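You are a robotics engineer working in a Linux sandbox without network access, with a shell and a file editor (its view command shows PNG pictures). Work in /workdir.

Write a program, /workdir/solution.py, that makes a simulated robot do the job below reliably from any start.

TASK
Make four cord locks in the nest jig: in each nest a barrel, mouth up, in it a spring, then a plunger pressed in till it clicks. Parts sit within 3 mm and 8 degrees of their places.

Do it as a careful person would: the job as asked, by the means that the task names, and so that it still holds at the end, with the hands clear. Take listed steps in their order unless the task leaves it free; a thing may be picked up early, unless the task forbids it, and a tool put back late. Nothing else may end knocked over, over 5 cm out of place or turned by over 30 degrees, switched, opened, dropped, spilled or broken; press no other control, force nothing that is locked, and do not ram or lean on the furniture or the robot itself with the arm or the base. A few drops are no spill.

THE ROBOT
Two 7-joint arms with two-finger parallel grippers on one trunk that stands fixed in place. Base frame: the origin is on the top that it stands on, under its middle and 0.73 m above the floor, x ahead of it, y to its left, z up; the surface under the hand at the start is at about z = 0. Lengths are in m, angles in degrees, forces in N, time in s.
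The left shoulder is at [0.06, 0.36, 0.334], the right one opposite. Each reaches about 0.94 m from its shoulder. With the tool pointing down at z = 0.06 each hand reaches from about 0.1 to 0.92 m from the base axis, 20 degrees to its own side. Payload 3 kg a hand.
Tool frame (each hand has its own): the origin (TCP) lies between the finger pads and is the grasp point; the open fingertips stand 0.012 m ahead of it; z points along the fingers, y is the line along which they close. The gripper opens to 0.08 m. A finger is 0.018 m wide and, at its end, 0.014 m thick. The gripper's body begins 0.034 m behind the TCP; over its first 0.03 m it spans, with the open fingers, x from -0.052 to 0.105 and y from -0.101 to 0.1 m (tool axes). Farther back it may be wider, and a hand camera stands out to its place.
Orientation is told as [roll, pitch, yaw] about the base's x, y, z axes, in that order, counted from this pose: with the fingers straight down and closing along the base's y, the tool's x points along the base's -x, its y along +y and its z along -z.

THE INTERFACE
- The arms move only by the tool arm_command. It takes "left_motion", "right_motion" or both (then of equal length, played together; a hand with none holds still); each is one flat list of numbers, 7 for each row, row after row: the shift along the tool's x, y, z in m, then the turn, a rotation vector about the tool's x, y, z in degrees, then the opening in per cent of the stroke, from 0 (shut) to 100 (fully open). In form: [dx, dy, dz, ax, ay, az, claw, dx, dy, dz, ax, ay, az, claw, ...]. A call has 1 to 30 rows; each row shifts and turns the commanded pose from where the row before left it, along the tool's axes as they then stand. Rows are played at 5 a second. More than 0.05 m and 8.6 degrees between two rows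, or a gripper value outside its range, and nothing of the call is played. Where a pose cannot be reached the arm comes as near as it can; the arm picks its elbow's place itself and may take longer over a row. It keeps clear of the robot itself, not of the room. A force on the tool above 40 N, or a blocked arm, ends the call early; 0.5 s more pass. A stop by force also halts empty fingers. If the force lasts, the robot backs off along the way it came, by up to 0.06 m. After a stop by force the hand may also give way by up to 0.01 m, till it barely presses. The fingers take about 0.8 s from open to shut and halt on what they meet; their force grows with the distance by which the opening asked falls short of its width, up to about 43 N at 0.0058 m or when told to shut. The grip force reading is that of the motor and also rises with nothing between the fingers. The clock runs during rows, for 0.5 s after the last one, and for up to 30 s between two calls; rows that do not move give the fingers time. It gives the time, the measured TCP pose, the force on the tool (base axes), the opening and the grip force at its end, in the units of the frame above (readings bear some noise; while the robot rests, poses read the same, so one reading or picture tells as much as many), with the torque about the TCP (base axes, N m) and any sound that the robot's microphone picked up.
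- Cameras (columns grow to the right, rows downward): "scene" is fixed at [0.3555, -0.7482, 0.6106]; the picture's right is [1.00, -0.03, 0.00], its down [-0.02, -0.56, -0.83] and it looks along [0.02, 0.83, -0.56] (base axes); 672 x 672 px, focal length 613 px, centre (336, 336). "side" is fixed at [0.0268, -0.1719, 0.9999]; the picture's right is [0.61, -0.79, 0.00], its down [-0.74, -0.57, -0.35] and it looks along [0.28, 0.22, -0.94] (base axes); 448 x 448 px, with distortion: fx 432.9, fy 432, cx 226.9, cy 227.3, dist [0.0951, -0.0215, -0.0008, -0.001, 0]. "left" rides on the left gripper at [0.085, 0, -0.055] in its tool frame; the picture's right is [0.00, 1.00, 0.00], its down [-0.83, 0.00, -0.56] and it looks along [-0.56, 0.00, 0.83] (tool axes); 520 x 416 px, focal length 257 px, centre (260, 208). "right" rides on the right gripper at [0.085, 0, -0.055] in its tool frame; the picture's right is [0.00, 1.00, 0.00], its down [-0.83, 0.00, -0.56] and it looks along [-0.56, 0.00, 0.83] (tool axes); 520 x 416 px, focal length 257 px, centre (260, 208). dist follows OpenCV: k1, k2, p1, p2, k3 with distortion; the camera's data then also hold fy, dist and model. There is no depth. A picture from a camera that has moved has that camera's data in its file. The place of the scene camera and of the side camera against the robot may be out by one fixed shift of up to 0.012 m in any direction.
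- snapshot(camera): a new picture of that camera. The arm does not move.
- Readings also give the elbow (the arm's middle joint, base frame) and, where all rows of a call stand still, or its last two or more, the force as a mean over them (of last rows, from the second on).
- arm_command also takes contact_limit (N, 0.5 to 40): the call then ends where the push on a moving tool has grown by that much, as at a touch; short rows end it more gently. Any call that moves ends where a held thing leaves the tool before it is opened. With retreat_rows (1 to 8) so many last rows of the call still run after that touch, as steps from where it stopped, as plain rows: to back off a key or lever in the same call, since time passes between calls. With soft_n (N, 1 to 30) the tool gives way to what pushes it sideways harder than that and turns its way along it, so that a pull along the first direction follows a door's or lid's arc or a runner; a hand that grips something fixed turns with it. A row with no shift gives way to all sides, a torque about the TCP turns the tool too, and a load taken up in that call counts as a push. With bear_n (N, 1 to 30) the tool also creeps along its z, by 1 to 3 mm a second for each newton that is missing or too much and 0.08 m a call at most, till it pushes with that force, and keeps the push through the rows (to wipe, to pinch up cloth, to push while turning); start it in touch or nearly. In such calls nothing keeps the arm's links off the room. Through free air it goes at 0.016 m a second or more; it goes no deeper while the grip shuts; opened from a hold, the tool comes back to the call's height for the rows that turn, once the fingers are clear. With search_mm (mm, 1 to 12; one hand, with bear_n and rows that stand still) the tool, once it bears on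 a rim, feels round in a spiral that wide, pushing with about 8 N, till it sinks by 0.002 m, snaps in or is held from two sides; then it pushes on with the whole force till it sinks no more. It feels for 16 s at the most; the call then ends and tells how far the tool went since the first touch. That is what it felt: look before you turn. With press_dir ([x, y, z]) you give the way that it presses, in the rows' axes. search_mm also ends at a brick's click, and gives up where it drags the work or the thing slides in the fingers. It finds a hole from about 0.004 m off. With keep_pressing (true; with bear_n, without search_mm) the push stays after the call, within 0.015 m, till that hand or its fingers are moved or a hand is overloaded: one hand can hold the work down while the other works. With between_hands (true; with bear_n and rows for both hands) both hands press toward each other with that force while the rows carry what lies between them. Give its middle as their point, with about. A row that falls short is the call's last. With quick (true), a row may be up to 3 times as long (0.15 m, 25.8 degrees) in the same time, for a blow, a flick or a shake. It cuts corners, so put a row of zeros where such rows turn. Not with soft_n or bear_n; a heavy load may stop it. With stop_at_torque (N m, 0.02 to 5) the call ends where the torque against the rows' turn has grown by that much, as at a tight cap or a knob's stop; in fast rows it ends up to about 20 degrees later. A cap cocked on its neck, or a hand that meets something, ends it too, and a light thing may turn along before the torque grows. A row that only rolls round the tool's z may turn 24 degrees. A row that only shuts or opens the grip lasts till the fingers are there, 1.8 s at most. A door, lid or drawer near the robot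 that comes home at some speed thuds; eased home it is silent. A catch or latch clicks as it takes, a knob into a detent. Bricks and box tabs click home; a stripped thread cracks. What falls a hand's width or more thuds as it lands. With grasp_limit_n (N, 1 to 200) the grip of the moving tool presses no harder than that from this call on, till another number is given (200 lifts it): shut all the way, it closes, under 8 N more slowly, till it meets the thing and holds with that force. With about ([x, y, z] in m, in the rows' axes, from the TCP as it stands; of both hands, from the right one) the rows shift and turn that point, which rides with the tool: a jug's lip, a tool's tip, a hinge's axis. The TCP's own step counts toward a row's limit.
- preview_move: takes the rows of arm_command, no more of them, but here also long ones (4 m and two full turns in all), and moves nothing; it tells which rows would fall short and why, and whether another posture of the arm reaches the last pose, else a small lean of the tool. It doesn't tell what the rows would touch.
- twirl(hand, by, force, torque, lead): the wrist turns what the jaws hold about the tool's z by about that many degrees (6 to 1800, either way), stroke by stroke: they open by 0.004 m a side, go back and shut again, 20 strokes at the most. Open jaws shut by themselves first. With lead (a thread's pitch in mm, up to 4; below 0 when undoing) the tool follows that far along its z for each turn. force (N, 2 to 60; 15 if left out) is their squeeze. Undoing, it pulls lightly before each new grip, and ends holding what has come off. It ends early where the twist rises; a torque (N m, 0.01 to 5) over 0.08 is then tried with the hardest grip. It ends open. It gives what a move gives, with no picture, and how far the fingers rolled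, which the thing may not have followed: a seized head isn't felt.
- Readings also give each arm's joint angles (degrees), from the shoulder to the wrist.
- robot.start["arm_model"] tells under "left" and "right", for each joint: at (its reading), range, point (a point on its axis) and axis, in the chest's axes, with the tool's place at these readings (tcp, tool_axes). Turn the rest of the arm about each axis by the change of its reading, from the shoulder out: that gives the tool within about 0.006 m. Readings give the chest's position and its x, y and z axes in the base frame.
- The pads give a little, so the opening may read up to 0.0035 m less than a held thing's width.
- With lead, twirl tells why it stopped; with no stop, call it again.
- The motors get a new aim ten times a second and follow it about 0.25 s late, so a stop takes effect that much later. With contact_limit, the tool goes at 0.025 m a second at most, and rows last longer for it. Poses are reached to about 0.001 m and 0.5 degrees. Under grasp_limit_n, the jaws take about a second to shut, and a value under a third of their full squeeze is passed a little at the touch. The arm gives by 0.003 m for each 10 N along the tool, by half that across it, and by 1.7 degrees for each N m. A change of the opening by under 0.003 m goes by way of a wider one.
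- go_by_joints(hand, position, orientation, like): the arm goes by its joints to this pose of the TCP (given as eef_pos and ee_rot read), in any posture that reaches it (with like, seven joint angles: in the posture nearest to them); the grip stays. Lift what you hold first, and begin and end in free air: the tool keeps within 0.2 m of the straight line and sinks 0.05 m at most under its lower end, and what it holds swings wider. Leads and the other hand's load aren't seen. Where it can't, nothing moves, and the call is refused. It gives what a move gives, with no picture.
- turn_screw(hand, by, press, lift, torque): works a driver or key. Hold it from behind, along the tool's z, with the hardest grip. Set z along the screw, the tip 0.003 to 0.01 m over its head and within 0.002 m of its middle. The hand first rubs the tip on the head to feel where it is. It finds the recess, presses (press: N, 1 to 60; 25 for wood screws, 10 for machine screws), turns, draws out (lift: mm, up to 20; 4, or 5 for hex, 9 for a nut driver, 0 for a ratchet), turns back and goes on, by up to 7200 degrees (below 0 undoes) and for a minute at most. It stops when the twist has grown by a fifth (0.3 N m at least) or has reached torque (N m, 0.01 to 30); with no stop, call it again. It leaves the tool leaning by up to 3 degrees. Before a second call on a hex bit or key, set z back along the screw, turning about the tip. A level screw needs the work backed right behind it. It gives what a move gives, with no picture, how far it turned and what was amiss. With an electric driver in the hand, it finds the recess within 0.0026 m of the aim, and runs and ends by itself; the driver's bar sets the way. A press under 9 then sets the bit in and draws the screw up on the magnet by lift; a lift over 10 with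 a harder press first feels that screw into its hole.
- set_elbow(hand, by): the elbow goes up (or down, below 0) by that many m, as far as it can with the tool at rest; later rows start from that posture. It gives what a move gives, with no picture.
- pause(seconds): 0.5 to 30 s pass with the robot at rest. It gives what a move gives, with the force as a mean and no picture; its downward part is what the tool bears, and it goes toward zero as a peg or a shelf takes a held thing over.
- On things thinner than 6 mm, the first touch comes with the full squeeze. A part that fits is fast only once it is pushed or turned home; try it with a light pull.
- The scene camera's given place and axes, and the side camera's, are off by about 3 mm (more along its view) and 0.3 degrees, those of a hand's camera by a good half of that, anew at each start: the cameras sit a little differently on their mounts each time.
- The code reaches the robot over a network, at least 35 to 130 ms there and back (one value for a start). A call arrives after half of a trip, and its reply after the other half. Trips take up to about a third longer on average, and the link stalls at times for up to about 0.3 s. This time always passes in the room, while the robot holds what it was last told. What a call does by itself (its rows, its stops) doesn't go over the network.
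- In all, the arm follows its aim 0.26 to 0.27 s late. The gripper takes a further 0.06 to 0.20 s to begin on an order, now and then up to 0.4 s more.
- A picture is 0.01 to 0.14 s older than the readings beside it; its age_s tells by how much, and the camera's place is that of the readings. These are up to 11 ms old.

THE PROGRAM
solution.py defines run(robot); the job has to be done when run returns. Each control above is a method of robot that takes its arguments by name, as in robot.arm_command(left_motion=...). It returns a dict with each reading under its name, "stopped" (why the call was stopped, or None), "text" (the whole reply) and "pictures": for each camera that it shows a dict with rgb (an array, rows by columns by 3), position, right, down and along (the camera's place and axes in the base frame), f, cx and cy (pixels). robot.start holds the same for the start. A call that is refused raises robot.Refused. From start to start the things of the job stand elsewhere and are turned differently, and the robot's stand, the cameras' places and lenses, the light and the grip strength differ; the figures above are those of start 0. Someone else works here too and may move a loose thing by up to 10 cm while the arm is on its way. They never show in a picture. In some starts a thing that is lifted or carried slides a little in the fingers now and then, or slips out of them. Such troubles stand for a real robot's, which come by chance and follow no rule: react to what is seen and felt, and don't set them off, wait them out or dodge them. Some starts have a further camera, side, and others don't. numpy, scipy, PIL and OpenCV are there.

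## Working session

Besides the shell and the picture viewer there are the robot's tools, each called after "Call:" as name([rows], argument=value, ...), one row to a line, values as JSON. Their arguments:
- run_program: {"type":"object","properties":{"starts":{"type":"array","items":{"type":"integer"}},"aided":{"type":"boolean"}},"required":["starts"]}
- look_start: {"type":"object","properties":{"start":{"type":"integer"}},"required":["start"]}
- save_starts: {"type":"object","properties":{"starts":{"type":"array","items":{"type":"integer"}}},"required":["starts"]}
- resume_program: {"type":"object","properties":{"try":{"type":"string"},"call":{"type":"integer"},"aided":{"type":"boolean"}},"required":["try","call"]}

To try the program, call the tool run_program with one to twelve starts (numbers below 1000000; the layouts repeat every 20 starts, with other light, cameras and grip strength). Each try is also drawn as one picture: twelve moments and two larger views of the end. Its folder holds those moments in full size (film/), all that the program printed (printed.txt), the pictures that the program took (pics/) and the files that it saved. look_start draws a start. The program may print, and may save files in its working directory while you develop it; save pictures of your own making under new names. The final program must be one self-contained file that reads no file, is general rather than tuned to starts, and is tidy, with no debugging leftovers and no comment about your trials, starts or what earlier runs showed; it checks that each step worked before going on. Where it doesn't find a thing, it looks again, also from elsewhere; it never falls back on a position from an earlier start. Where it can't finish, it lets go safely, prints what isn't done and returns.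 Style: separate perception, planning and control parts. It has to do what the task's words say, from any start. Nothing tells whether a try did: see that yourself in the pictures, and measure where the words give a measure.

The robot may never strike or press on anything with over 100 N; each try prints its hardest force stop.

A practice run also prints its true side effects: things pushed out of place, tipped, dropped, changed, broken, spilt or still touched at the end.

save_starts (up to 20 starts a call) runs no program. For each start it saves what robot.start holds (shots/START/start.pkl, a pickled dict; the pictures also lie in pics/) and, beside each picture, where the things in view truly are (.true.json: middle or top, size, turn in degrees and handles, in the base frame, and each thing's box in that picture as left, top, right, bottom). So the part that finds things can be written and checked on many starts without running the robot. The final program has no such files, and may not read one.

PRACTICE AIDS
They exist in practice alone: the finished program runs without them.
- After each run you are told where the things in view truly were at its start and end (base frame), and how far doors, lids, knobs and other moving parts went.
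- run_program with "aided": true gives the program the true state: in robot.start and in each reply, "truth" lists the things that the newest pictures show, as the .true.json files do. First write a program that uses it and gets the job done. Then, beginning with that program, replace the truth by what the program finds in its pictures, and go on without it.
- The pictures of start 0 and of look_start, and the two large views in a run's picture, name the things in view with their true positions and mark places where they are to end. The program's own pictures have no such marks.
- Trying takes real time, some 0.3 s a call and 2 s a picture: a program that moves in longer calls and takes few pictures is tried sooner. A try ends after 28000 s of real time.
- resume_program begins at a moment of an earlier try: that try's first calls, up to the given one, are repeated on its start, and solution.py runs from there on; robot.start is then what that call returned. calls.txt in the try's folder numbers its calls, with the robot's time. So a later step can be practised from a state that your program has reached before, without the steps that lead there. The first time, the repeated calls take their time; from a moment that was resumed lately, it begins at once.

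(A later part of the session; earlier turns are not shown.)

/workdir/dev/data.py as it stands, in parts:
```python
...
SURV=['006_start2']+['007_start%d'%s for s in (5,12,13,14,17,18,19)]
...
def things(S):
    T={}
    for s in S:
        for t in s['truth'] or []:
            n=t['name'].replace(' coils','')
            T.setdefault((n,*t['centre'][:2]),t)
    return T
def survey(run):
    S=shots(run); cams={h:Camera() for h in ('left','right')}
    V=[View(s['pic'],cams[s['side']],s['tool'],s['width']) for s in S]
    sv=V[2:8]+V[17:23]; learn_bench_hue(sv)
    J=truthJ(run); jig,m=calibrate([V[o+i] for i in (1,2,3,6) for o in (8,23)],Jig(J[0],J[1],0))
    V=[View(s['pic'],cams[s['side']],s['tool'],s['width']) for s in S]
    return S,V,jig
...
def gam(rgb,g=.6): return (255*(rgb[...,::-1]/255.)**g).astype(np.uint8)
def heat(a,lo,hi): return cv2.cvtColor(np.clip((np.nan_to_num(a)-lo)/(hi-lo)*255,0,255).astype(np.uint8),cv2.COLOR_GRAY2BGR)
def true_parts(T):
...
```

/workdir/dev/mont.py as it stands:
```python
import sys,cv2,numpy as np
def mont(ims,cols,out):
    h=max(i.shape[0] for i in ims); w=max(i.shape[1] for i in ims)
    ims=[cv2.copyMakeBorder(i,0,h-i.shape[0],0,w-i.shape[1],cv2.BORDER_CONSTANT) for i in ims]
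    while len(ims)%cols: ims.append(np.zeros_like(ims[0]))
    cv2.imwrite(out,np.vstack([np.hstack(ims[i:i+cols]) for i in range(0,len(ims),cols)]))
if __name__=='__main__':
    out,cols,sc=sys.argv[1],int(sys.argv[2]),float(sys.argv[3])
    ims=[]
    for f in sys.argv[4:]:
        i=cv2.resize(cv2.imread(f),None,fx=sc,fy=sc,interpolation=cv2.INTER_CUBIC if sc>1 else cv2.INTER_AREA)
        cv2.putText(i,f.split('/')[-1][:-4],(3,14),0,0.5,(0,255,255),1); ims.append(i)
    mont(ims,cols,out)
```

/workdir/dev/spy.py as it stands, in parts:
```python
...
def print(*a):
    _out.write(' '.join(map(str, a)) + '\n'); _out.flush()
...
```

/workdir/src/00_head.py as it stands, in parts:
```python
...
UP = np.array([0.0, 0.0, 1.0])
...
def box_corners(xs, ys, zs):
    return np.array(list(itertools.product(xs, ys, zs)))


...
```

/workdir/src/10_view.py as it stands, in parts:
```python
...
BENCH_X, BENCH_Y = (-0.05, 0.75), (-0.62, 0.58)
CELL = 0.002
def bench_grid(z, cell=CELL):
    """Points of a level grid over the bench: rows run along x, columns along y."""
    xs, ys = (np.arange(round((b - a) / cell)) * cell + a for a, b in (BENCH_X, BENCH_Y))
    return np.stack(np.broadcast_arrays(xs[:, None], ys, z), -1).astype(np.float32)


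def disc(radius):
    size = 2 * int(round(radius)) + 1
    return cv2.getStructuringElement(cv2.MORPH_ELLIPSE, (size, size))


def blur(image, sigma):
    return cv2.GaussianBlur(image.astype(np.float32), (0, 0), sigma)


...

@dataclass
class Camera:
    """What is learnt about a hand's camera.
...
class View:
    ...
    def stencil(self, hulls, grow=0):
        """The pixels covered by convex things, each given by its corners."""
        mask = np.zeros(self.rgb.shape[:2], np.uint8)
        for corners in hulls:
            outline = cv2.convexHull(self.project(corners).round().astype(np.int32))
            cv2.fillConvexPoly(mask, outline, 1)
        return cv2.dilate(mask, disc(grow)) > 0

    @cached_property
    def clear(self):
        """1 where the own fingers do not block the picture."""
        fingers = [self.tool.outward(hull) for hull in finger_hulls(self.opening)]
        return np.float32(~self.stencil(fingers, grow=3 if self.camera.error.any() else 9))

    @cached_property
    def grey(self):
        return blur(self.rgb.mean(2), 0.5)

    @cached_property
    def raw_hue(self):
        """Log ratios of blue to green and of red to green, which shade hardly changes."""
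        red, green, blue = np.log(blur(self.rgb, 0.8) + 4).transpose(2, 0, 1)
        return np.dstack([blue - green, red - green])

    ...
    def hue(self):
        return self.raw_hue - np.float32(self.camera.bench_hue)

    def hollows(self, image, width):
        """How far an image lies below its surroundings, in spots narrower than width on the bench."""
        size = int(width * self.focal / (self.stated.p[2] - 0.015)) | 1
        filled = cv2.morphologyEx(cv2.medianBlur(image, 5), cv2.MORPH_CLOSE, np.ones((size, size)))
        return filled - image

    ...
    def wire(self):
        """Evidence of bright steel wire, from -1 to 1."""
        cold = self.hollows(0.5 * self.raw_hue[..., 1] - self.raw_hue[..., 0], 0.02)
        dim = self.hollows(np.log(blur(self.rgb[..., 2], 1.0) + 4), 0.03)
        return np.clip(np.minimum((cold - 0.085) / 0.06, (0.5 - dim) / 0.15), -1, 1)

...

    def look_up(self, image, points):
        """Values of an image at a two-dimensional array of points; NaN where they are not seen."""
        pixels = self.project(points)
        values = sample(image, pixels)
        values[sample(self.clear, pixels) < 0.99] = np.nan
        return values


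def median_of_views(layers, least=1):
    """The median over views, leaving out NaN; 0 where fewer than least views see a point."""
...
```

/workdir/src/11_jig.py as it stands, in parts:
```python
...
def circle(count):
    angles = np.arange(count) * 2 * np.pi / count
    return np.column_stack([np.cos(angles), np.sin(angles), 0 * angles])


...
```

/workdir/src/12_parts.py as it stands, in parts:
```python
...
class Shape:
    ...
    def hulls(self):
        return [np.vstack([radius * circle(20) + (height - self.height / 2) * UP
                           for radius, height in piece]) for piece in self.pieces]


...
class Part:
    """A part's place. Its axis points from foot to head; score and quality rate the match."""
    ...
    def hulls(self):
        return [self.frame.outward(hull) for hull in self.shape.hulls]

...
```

View /workdir/v/a.png

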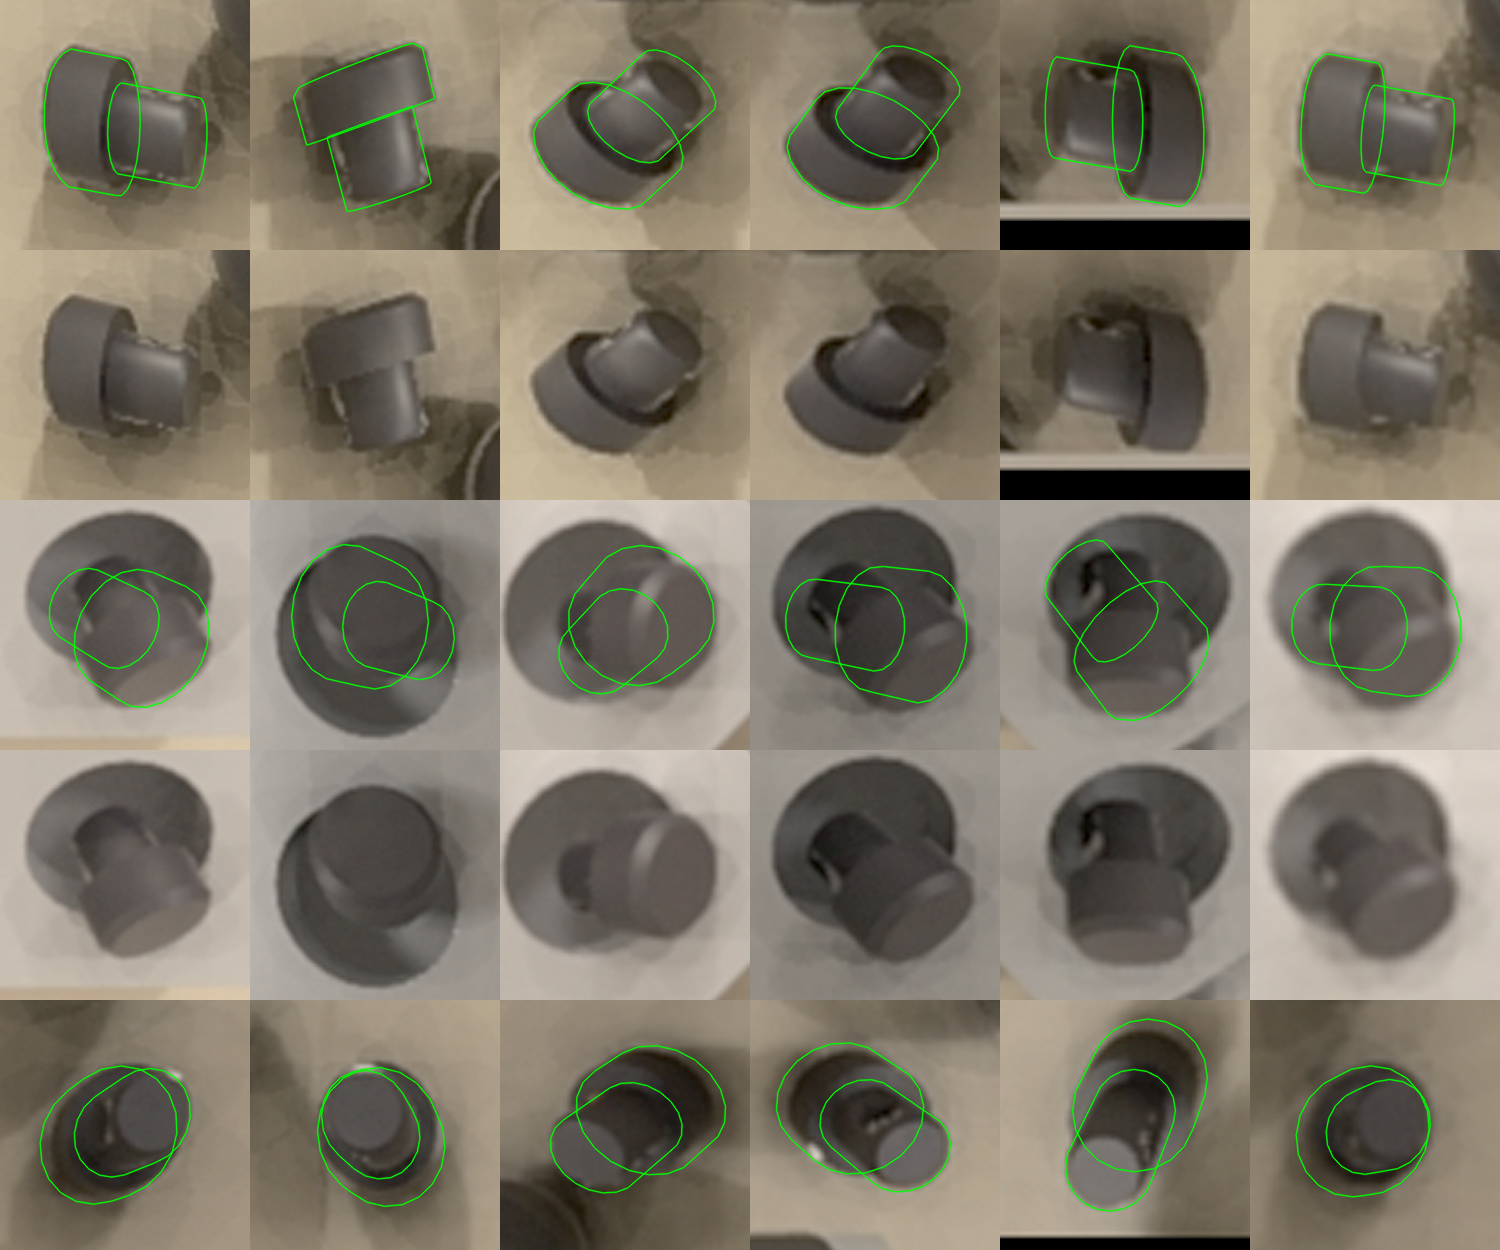

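```bash
cd /workdir && ls v runs/002_start0/pics runs/003_start0/pics runs/004_start0/pics | head -120 | tr '\n' ' '; cat dev/base.py; cat dev/t1.py
```

```text
runs/002_start0/pics: 000_left.json 000_left.png 000_right.json 000_right.png 000_scene.json 000_scene.png 000_side.json 000_side.png 003_right.json 003_right.png 006_right.json 006_right.png 010_right.json 010_right.png 012_right.json 012_right.png 017_right.json 017_right.png 022_right.json 022_right.png 025_right.json 025_right.png  runs/003_start0/pics: 000_left.json 000_left.png 000_right.json 000_right.png 000_scene.json 000_scene.png 000_side.json 000_side.png 069_right.json 069_right.png 071_right.json 071_right.png 073_right.json 073_right.png 076_right.json 076_right.png  runs/004_start0/pics: 000_left.json 000_left.png 000_right.json 000_right.png 000_scene.json 000_scene.png 000_side.json 000_side.png 008_left.json 008_left.png 009_right.json 009_right.png 012_left.json 012_left.png 013_right.json 013_right.png 028_left.json 028_left.png 029_right.json 029_right.png 038_left.json 038_left.png 039_right.json 039_right.png 042_left.json 042_left.png 043_right.json 043_right.png 046_left.json 046_left.png 047_right.json 047_right.png 056_left.json 056_left.png 057_right.json 057_right.png 063_left.json 063_left.png 064_right.json 064_right.png 067_left.json 067_left.png 068_right.json 068_right.png 071_left.json 071_left.png 072_right.json 072_right.png 081_left.json 081_left.png 082_right.json 082_right.png 091_left.json 091_left.png 092_right.json 092_right.png 095_left.json 095_left.png 096_right.json 096_right.png 099_right.json 099_right.png 102_right.json 102_right.png 105_right.json 105_right.png 109_right.json 109_right.png 112_right.json 112_right.png 113_left.json 113_left.png 114_right.json 114_right.png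 118_left.json 118_left.png 119_right.json import numpy as np, pickle, time
from scipy.spatial.transform import Rotation as Rot
DOWN = np.diag([-1.0, 1.0, -1.0])
_f=open('out.txt','w')
def print(*a):
    _f.write(' '.join(map(str,a))+'\n'); _f.flush()
def R_of(rpy):
    return Rot.from_euler('xyz', rpy, degrees=True).as_matrix() @ DOWN
STD=('time','left_','right_','chest','right joints','left joints')
class Arm:
    def __init__(s, robot, name):
        s.robot, s.name = robot, name
        s.upd(robot.start); s.claw = 100*min(1,s.r[name+'_gripper_width']/0.08); s.sync()
    def sync(s): s.cp, s.cR = s.p.copy(), s.R.copy()
    def upd(s, r):
        s.r = r
        s.p = np.array(r[s.name+'_eef_pos']); s.R = R_of(r[s.name+'_ee_rot'])
    def rows(s, p, R, step=0.04, ang=8.0):
        p0, R0 = s.cp, s.cR
        rv = Rot.from_matrix(R0.T @ R).as_rotvec()
        n = max(1, int(np.ceil(max(np.linalg.norm(p-p0)/step, np.degrees(np.linalg.norm(rv))/ang))))
        out = []
        for i in range(n):
            Ri = R0 @ Rot.from_rotvec(rv*i/n).as_matrix()
            out.append([*(Ri.T @ (p-p0)/n), *np.degrees(rv/n), s.claw])
        s.cp, s.cR = p, R
        return out
    def play(s, rows, **k):
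        for i in range(0, len(rows), 30):
            r = s.robot.arm_command(**{s.name+'_motion': [float(x) for row in rows[i:i+30] for x in row]}, **k)
            s.upd(r)
            if r['stopped'] or 'bear_n' in k: s.sync(); break
        return r
    def show(s,*a):
        r=s.r
        print(s.name[0],*a,'->', (s.p*1000).round(1), r[s.name+'_ee_rot'], 'F', r[s.name+'_wrist_force'], 'w', r[s.name+'_gripper_width'], r[s.name+'_gripper_force'], 't', r['time'], [l[:110] for l in r['text'].split('\n') if not l.startswith(STD)] or '')
    def go(s, p, rpy, claw=None, step=0.04, fine=False, **k):
        if claw is not None: s.claw = claw
        p=np.array(p,float)
        r = s.play(s.rows(p, R_of(rpy), step=step), **k)
        for i in range(4 if fine else 0):
            if np.linalg.norm(p-s.p)<0.0005: break
            r = s.play(s.rows(s.cp+p-s.p, s.cR))
        s.show('go',(p*1000).round(1),rpy,k or '')
        return r
    def by(s,d,step=0.04,**k):
        r=s.play(s.rows(s.cp+d,s.cR,step=step),**k); s.show('by',np.array(d)*1000,k or ''); return r
    def joints(s,p,rpy,**k):
        s.upd(s.robot.go_by_joints(hand=s.name,position=list(map(float,p)),orientation=list(map(float,rpy)),**k)); s.cp,s.cR=np.array(p,float),R_of(rpy); s.show('joints',p,rpy,s.r[s.name+'_joint angles'])
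    def grip(s, claw, **k):
        s.claw = claw
        r = s.play([[0,0,0,0,0,0,claw]], **k)
        s.show('grip',claw,k or '')
        return r
LOG=[]
def snap(robot, cam, near=None):
    r = robot.snapshot(camera=cam)
    LOG.append(r); pickle.dump(LOG, open('log.pkl','wb'))
    if near is not None:
        for t in r['truth']:
            if np.linalg.norm(np.array(t['centre'][:2])-near[:2])<0.03: print('     T',t['name'],t['centre'],t.get('yaw'),t.get('tilt'),t.get('foot_top_z'),t.get('now'))
    return r
import pickle,numpy as np,cv2
from scipy.optimize import least_squares
from scipy.ndimage import map_coordinates
L=pickle.load(open('runs/002_start0/log.pkl','rb'))
P=[l['pictures']['right'] for l in L]
def proj(p,X):
    d=(X-p['position'])@np.array([p['right'],p['down'],p['along']]).T
    return d[...,:2]/d[...,2:]*p['f']+[p['cx']-.5,p['cy']-.5]
def back(p,uv,z):
    d=np.array([(uv[0]+.5-p['cx'])/p['f'],(uv[1]+.5-p['cy'])/p['f'],1])@np.array([p['right'],p['down'],p['along']])
    return p['position']+d*(z-p['position'][2])/d[2]
obs={0:[(353,140),(393,140),(434,140),(475,140)],1:[(241,242),(320,242),(399,242),(478,242)],2:[(198,269),(320,269),(443,269),(566,269)]}
for k in range(4):
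    r=least_squares(lambda X:np.concatenate([proj(P[i],X)-(np.array(obs[i][k])+.5)/1.25+.5 for i in obs]),[.3,0,0]); print(r.x,r.fun.round(1))
for i in (1,2):
  for uv in {1:[(188,197),(538,197),(510,283),(206,283)],2:[(104,199),(150,326),(619,326)]}[i]: print(back(P[i],np.array(uv)/1.25,0.02))
for uv in [(154,189),(570,189),(535,277),(180,277)]: print(back(P[1],np.array(uv)/1.25,0.005))
for p in P: print({k:v for k,v in p.items() if k!='rgb'})
names={}
for l in L:
    for t in l['truth']: names[t['name']]=t
for t in names.values(): print(t)
```

```bash
cd /workdir && cat > dev/t11.py <<'EOF'
from data import *
ims=[]
S,V,jig=survey('007_start17')
v=V[19]
cv2.imwrite('v/b.png',np.hstack([cv2.resize(V[i].rgb[...,::-1],None,fx=1.5,fy=1.5,interpolation=cv2.INTER_CUBIC) for i in (16,19)]))
EOF
python3 dev/t11.py; python3 dev/mont.py v/a.png 3 1 runs/002_start0/pics/0{17,22,25}_right.png runs/004_start0/pics/0{29_right,57_right,82_right}.png
```

```text
(no output)
```

View /workdir/v/a.png

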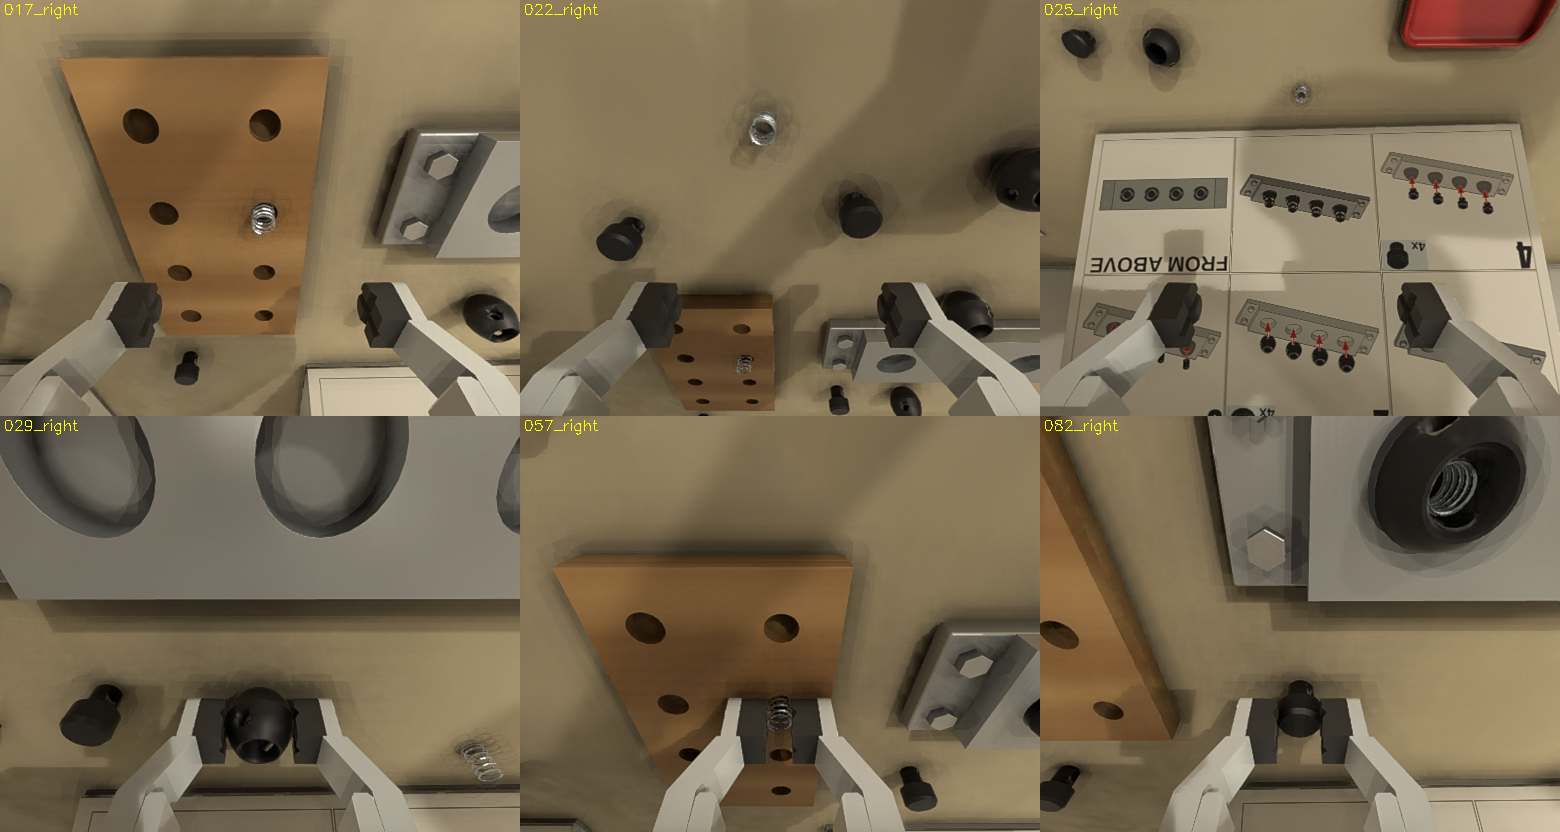

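```bash
cd /workdir
python3 - <<'EOF'
p='/workdir/src/10_view.py'; s=open(p).read()
s=s.replace('''    def hollows(self, image, width):''','''    @cached_property
    def bare(self):
        """Where the bench's own colour shows, lit or in shade."""
        blue, red = blur(self.hue, 0.8).transpose(2, 0, 1)
        return (blue - 0.5 * red < 0.06) & (blue > -0.2) & (red < 0.3)

    def hollows(self, image, width):''')
open(p,'w').write(s)
EOF
cat > src/13_scene.py <<'EOF'


# ---- What else stands on the bench ----------------------------------------------------

FLAT_TOP, TRAY_FLOOR, TRAY_RIM_WIDTH, HOLDER_HOLE_FLOOR = 0.011, 0.004, 0.009, 0.006
TALLEST = 0.28


def footprint(corners):
    """The cells of the bench's grid under a convex thing."""
    mask = np.zeros([round((b - a) / CELL) for a, b in (BENCH_X, BENCH_Y)], np.uint8)
    cells = (corners[:, 1::-1] - [BENCH_Y[0], BENCH_X[0]]) / CELL
    return cv2.fillConvexPoly(mask, cv2.convexHull(np.int32(cells * 16)), 1, shift=4) > 0


def cell_of(point):
    return tuple(int(np.clip(round((x - a) / CELL), 0, round((b - a) / CELL) - 1))
                 for x, (a, b) in zip(point, (BENCH_X, BENCH_Y)))


def find_flats(views):
    """The corners of the red tray and of the wooden holder, by name."""
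    grid = bench_grid(FLAT_TOP - 0.003)
    redness = median_of_views([v.look_up(v.hue[..., 1].copy(), grid) for v in views], 2)
    flats = {}
    for name, mask in (("tray", redness > 0.7), ("holder", (redness > 0.15) & (redness < 0.6))):
        labels, count = ndimage.label(cv2.morphologyEx(np.uint8(mask), cv2.MORPH_OPEN, disc(4)))
        for label in range(1, count + 1):
            box = cv2.minAreaRect(grid[labels == label][:, :2].copy())
            if 0.07 < min(box[1]) < 0.125 and 0.13 < max(box[1]) < 0.185:
                flats[name] = np.array([[*xy, z] for xy in cv2.boxPoints(box) for z in (0, FLAT_TOP)])
    return flats


def carve_heights(views, known):
    """An upper bound on the height of all but the known things, for each cell of the bench.

    A point is free where views see the bench, or a known thing, through it.
    """
    cell = 2 * CELL
    blocked = [np.float32(~(view.bare | view.stencil(known, grow=4))) for view in views]
    heights, standing = 0.0, True
    for z in np.arange(0.01, TALLEST, 0.01):
        grid = bench_grid(z, cell)
        looks = np.array([view.look_up(mask, grid) for view, mask in zip(views, blocked)])
        seen, through = np.isfinite(looks).sum(0), (looks < 0.2).sum(0)
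        solid = through <= 0.2 * seen
        # Shiny things mirror the bench in their sides and show only their tops.
        standing = solid & ((seen >= 2) if z < 0.02 else standing | ((seen >= 4) & (z < 0.1)))
        heights = np.where(standing, z + 0.005, heights)
    return cv2.resize(np.float32(heights), None, fx=2, fy=2, interpolation=cv2.INTER_NEAREST)
EOF
cat > dev/t12.py <<'EOF'
from data import *
ims=[]
for run in SURV:
    S,V,jig=survey(run); P=true_parts(things(S).values())
    V=V[2:8]+V[17:23]+[V[o+i] for i in (1,2,3,6) for o in (8,23)]
    t=time.time(); F=find_flats(V); t1=time.time()
    known=jig.hulls()+list(F.values())+[h for sh,c,_ in P for h in Part(sh,c,UP).hulls]
    H=carve_heights(V,known); print(run,list(F),t1-t,time.time()-t1)
    im=cv2.applyColorMap(heat(np.sqrt(H),0,.55),cv2.COLORMAP_TURBO)
    for h in known: im[footprint(h)&(H==0)]=200
    for t in things(S).values():
        if 'sleeve' in t['name']: cv2.circle(im,cell_of(t['centre'])[::-1],6,(255,255,255),1)
    ims.append(cv2.resize(im,None,fx=.85,fy=.85))
mont(ims,3,'v/a.png')
EOF
python3 dev/t12.py
```

```text
006_start2 ['tray', 'holder'] 0.3424241542816162 1.111654281616211
007_start5 ['tray', 'holder'] 0.25732922554016113 1.0776050090789795
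007_start12 ['holder'] 0.26692986488342285 1.1205201148986816
007_start13 ['tray', 'holder'] 0.30458974838256836 1.1618287563323975
007_start14 ['tray', 'holder'] 0.28672361373901367 1.215442180633545
007_start17 ['tray'] 0.30224037170410156 1.19046950340271
007_start18 ['tray', 'holder'] 0.31215763092041016 1.2138018608093262
007_start19 ['tray', 'holder'] 0.2851870059967041 1.1527068614959717
```

View /workdir/v/a.png

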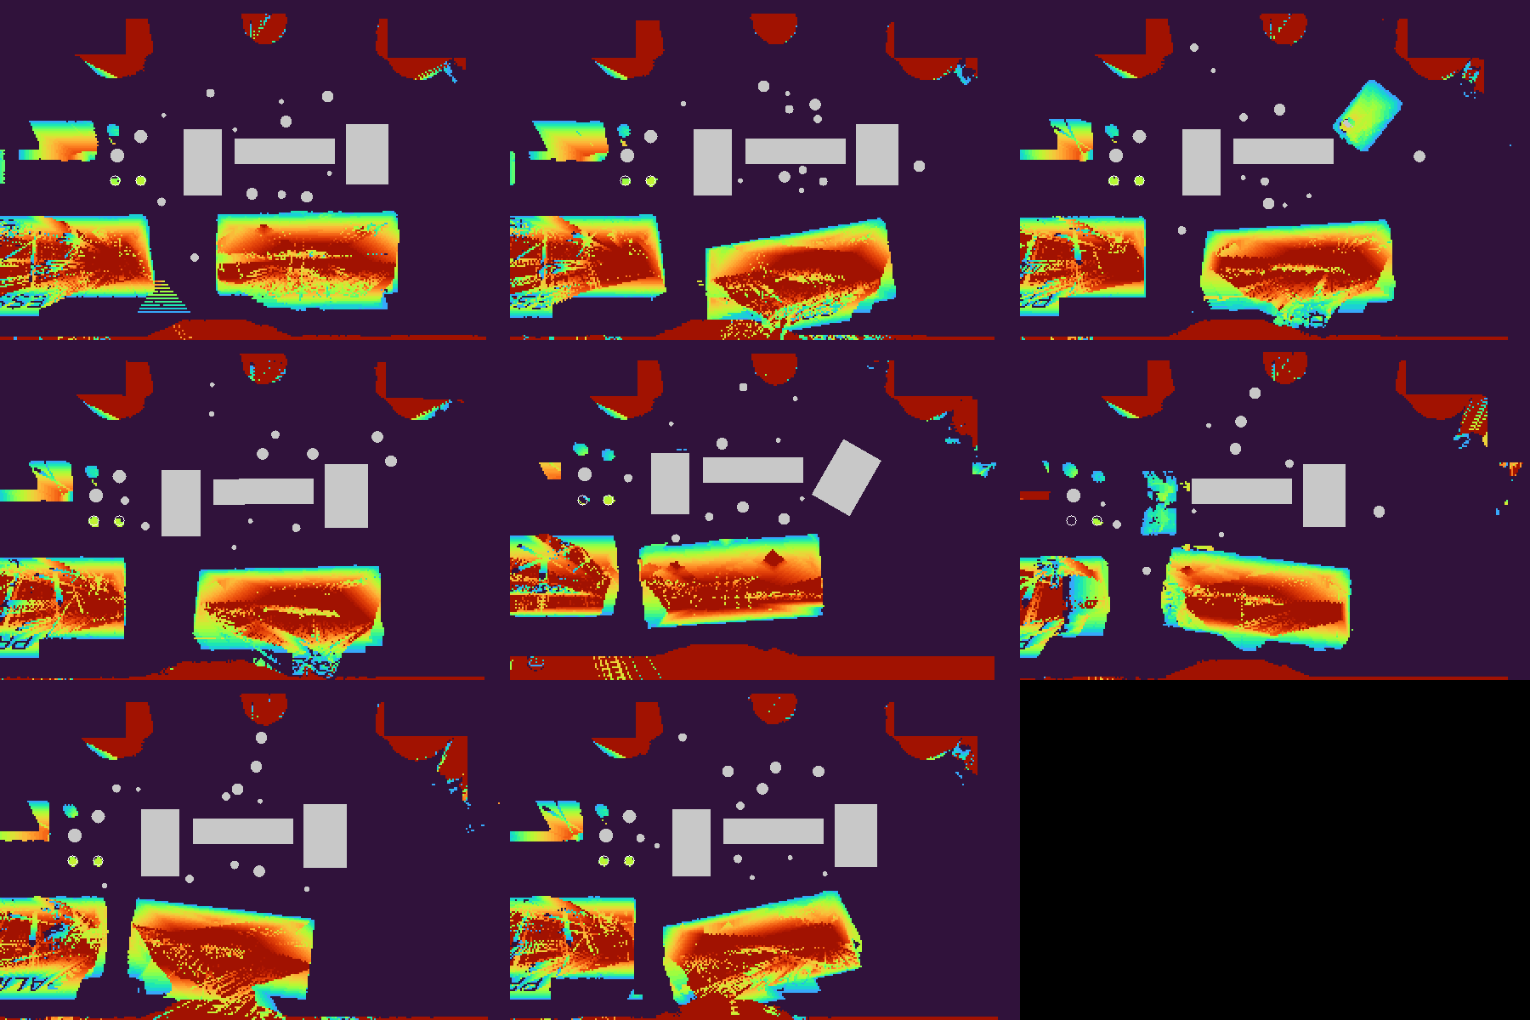

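```bash
cd /workdir && cat > dev/t13.py <<'EOF'
from data import *
ims=[]
for run in SURV:
    S,V,jig=survey(run); T=things(S)
    V=V[2:8]+V[17:23]+[V[o+i] for i in (1,2,3,6) for o in (8,23)]
    for t in T.values():
        if 'tray' in t['name'] or 'holder' in t['name']:
            g=(np.array(t['centre'])+box_corners(np.linspace(-.035,.035,15),np.linspace(-.035,.035,15),[0]))[None]
            h=np.vstack([v.look_up(v.hue,g)[0] for v in V]); print(run,t['name'][-6:],np.nanpercentile(h,[5,50,95],axis=0).T.round(2).tolist())
    grid=bench_grid(.008)
    if run[-2:] in('12','17'):
        for k in (0,1):
            r=median_of_views([v.look_up(v.hue[...,k].copy(),grid) for v in V],2); ims.append(cv2.applyColorMap(heat(r,-.3,1.2 if k else .3),cv2.COLORMAP_TURBO))
        ims.append(heat(V[3].bare*1.,0,1)//2+V[3].rgb[...,::-1]//2)
mont(ims,3,'v/a.png')
EOF
python3 dev/t13.py
```

```text
006_start2 holder [[-0.36, -0.22, -0.12], [0.14, 0.18, 0.24]]
006_start2 l tray [[0.07, 0.12, 0.18], [0.48, 0.85, 1.02]]
006_start2 holder [[-0.34, -0.24, -0.03], [0.02, 0.17, 0.22]]
007_start5 l tray [[0.09, 0.13, 0.2], [0.5, 0.85, 0.99]]
007_start5 holder [[-0.34, -0.22, -0.13], [0.14, 0.18, 0.24]]
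007_start5 holder [[-0.33, -0.24, -0.04], [0.02, 0.16, 0.21]]
007_start12 holder [[-0.22, -0.06, 0.2], [-0.1, 0.06, 0.14]]
007_start12 holder [[-0.36, -0.21, -0.12], [0.15, 0.19, 0.26]]
007_start12 l tray [[0.09, 0.15, 0.18], [0.41, 0.76, 1.0]]
007_start13 l tray [[0.08, 0.12, 0.19], [0.55, 0.88, 1.01]]
007_start13 holder [[-0.36, -0.22, -0.12], [0.14, 0.18, 0.25]]
007_start13 holder [[-0.25, -0.07, 0.21], [-0.11, 0.08, 0.15]]
007_start14 holder [[-0.32, -0.21, -0.13], [0.15, 0.19, 0.24]]
007_start14 holder [[-0.16, -0.04, 0.21], [-0.1, 0.06, 0.14]]
007_start14 l tray [[0.1, 0.14, 0.19], [0.32, 0.82, 1.01]]
007_start17 holder [[-0.17, -0.06, 0.22], [-0.1, 0.06, 0.14]]
007_start17 holder [[-0.31, -0.23, -0.17], [0.14, 0.19, 0.24]]
007_start17 l tray [[0.09, 0.11, 0.15], [0.7, 0.94, 1.05]]
007_start18 holder [[-0.18, -0.07, 0.22], [-0.11, 0.06, 0.15]]
007_start18 holder [[-0.39, -0.22, -0.17], [0.16, 0.2, 0.27]]
007_start18 l tray [[0.1, 0.12, 0.17], [0.64, 0.9, 1.02]]
007_start19 holder [[-0.36, -0.21, -0.11], [0.14, 0.19, 0.25]]
007_start19 holder [[-0.19, -0.06, 0.2], [-0.1, 0.07, 0.14]]
007_start19 l tray [[0.09, 0.12, 0.19], [0.53, 0.87, 1.0]]
```

View /workdir/v/a.png

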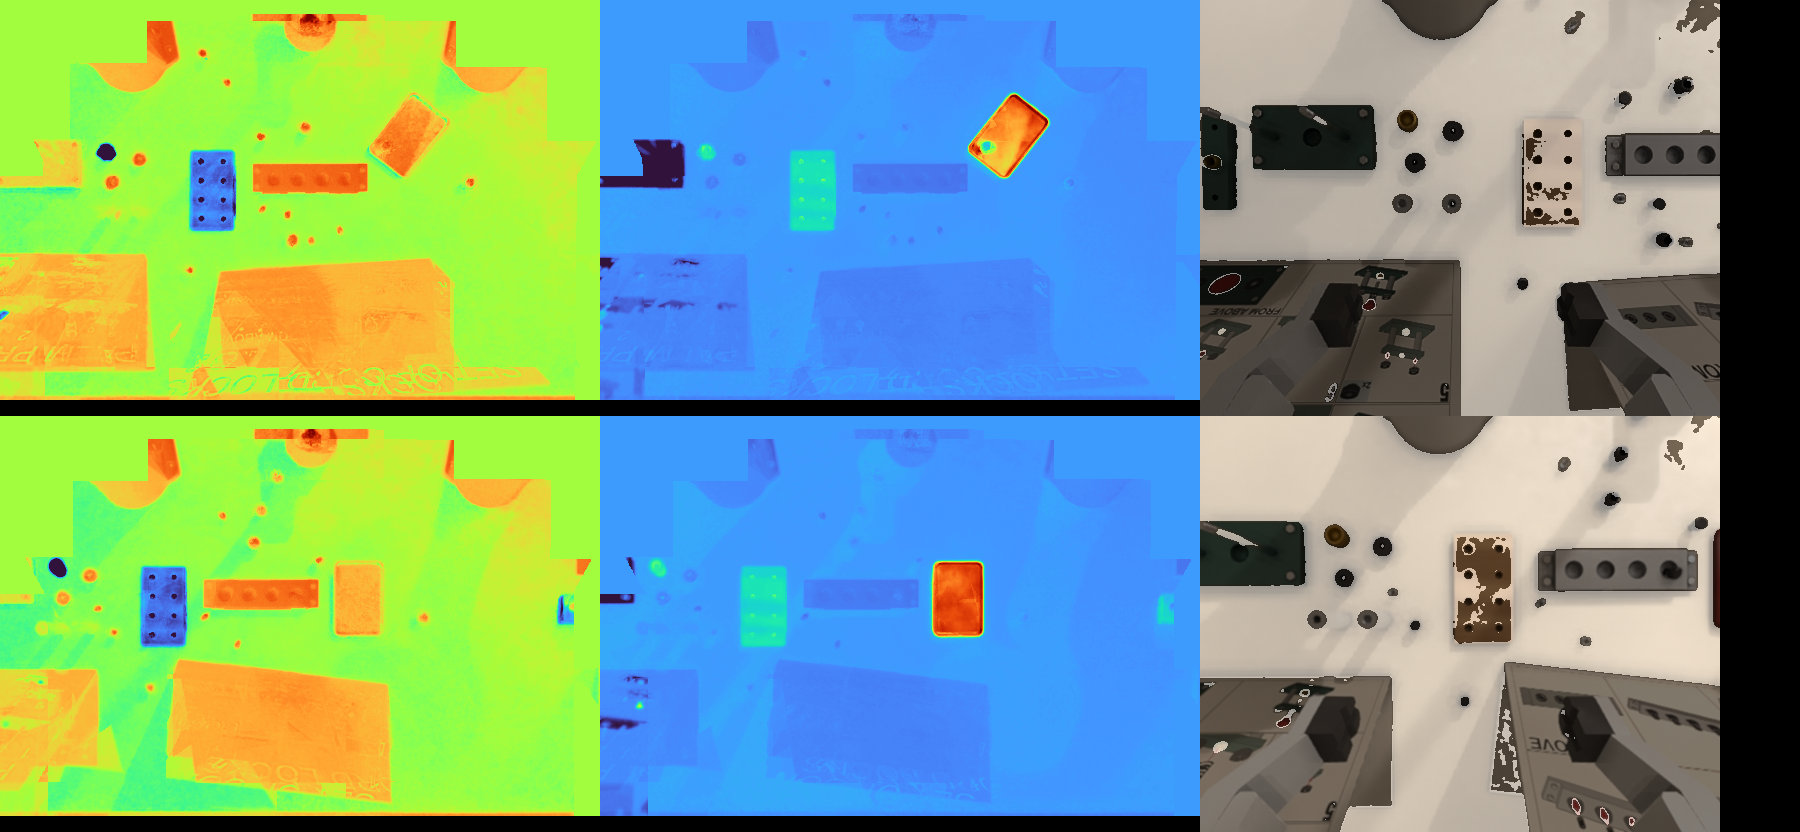

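```bash
cd /workdir && python3 - <<'EOF'
p='/workdir/src/10_view.py'; s=open(p).read()
i=s.index('    @cached_property\n    def bare'); j=s.index('    def hollows')
s=s[:i]+'''    @cached_property
    def coldness(self):
        """How much nearer to grey than the bench each pixel is; wood and the tray lie below 0."""
        return self.hue @ np.float32([1, -0.5])

    @cached_property
    def bare(self):
        """Where the bench's own colour shows, lit or in shade."""
        coldness, level = blur(self.coldness, 0.8), 0.0
        for _ in range(4):
            bare = (coldness < level + 0.05) & (coldness > -0.17) & (self.hue[..., 1] < 0.15)
            share, total = (cv2.blur(np.float32(x), (71, 71)) for x in (bare, bare * coldness))
            level = np.maximum(total, 0) / (share + 0.1)
        return cv2.morphologyEx(np.uint8(bare), cv2.MORPH_OPEN, disc(2)) > 0

'''+s[j:]
s=s.replace("cold = self.hollows(0.5 * self.raw_hue[..., 1] - self.raw_hue[..., 0], 0.02)","cold = self.hollows(-self.coldness, 0.02)")
s=s.replace('''    def look_up(self, image, points):''','''    @cached_property
    def grain(self):
        return edge_directions(blur(np.log(self.grey + 10), 0.7), 0.025)

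    def look_up(self, image, points):''')
s=s.replace('''@dataclass
class Camera:''','''def edge_directions(image, faint):
    """Vectors at twice each edge's angle, of length 1 where its slope is well above faint."""
    down, right = np.gradient(image)
    vectors = np.dstack([right ** 2 - down ** 2, 2 * right * down])
    return vectors / (right ** 2 + down ** 2 + faint ** 2)[..., None]


@dataclass
class Camera:''')
open(p,'w').write(s)
EOF
cat > dev/t14.py <<'EOF'
# fit the profiles from silhouette edges of upright parts
from data import *
import itertools
def profile(sh,hs,rs):
    acc=np.zeros((len(hs),len(rs))); n=0
    return acc
ims=[]
import glob
for f in ('029_right','028_left','038_left','042_left','056_left','063_left','081_left','091_left','095_left'):
    im=cv2.imread(f'runs/004_start0/pics/{f}.png'); ims.append(gam(im[...,::-1]))
mont(ims,3,'v/a.png')
EOF
python3 dev/t14.py
```

```text
(no output)
```

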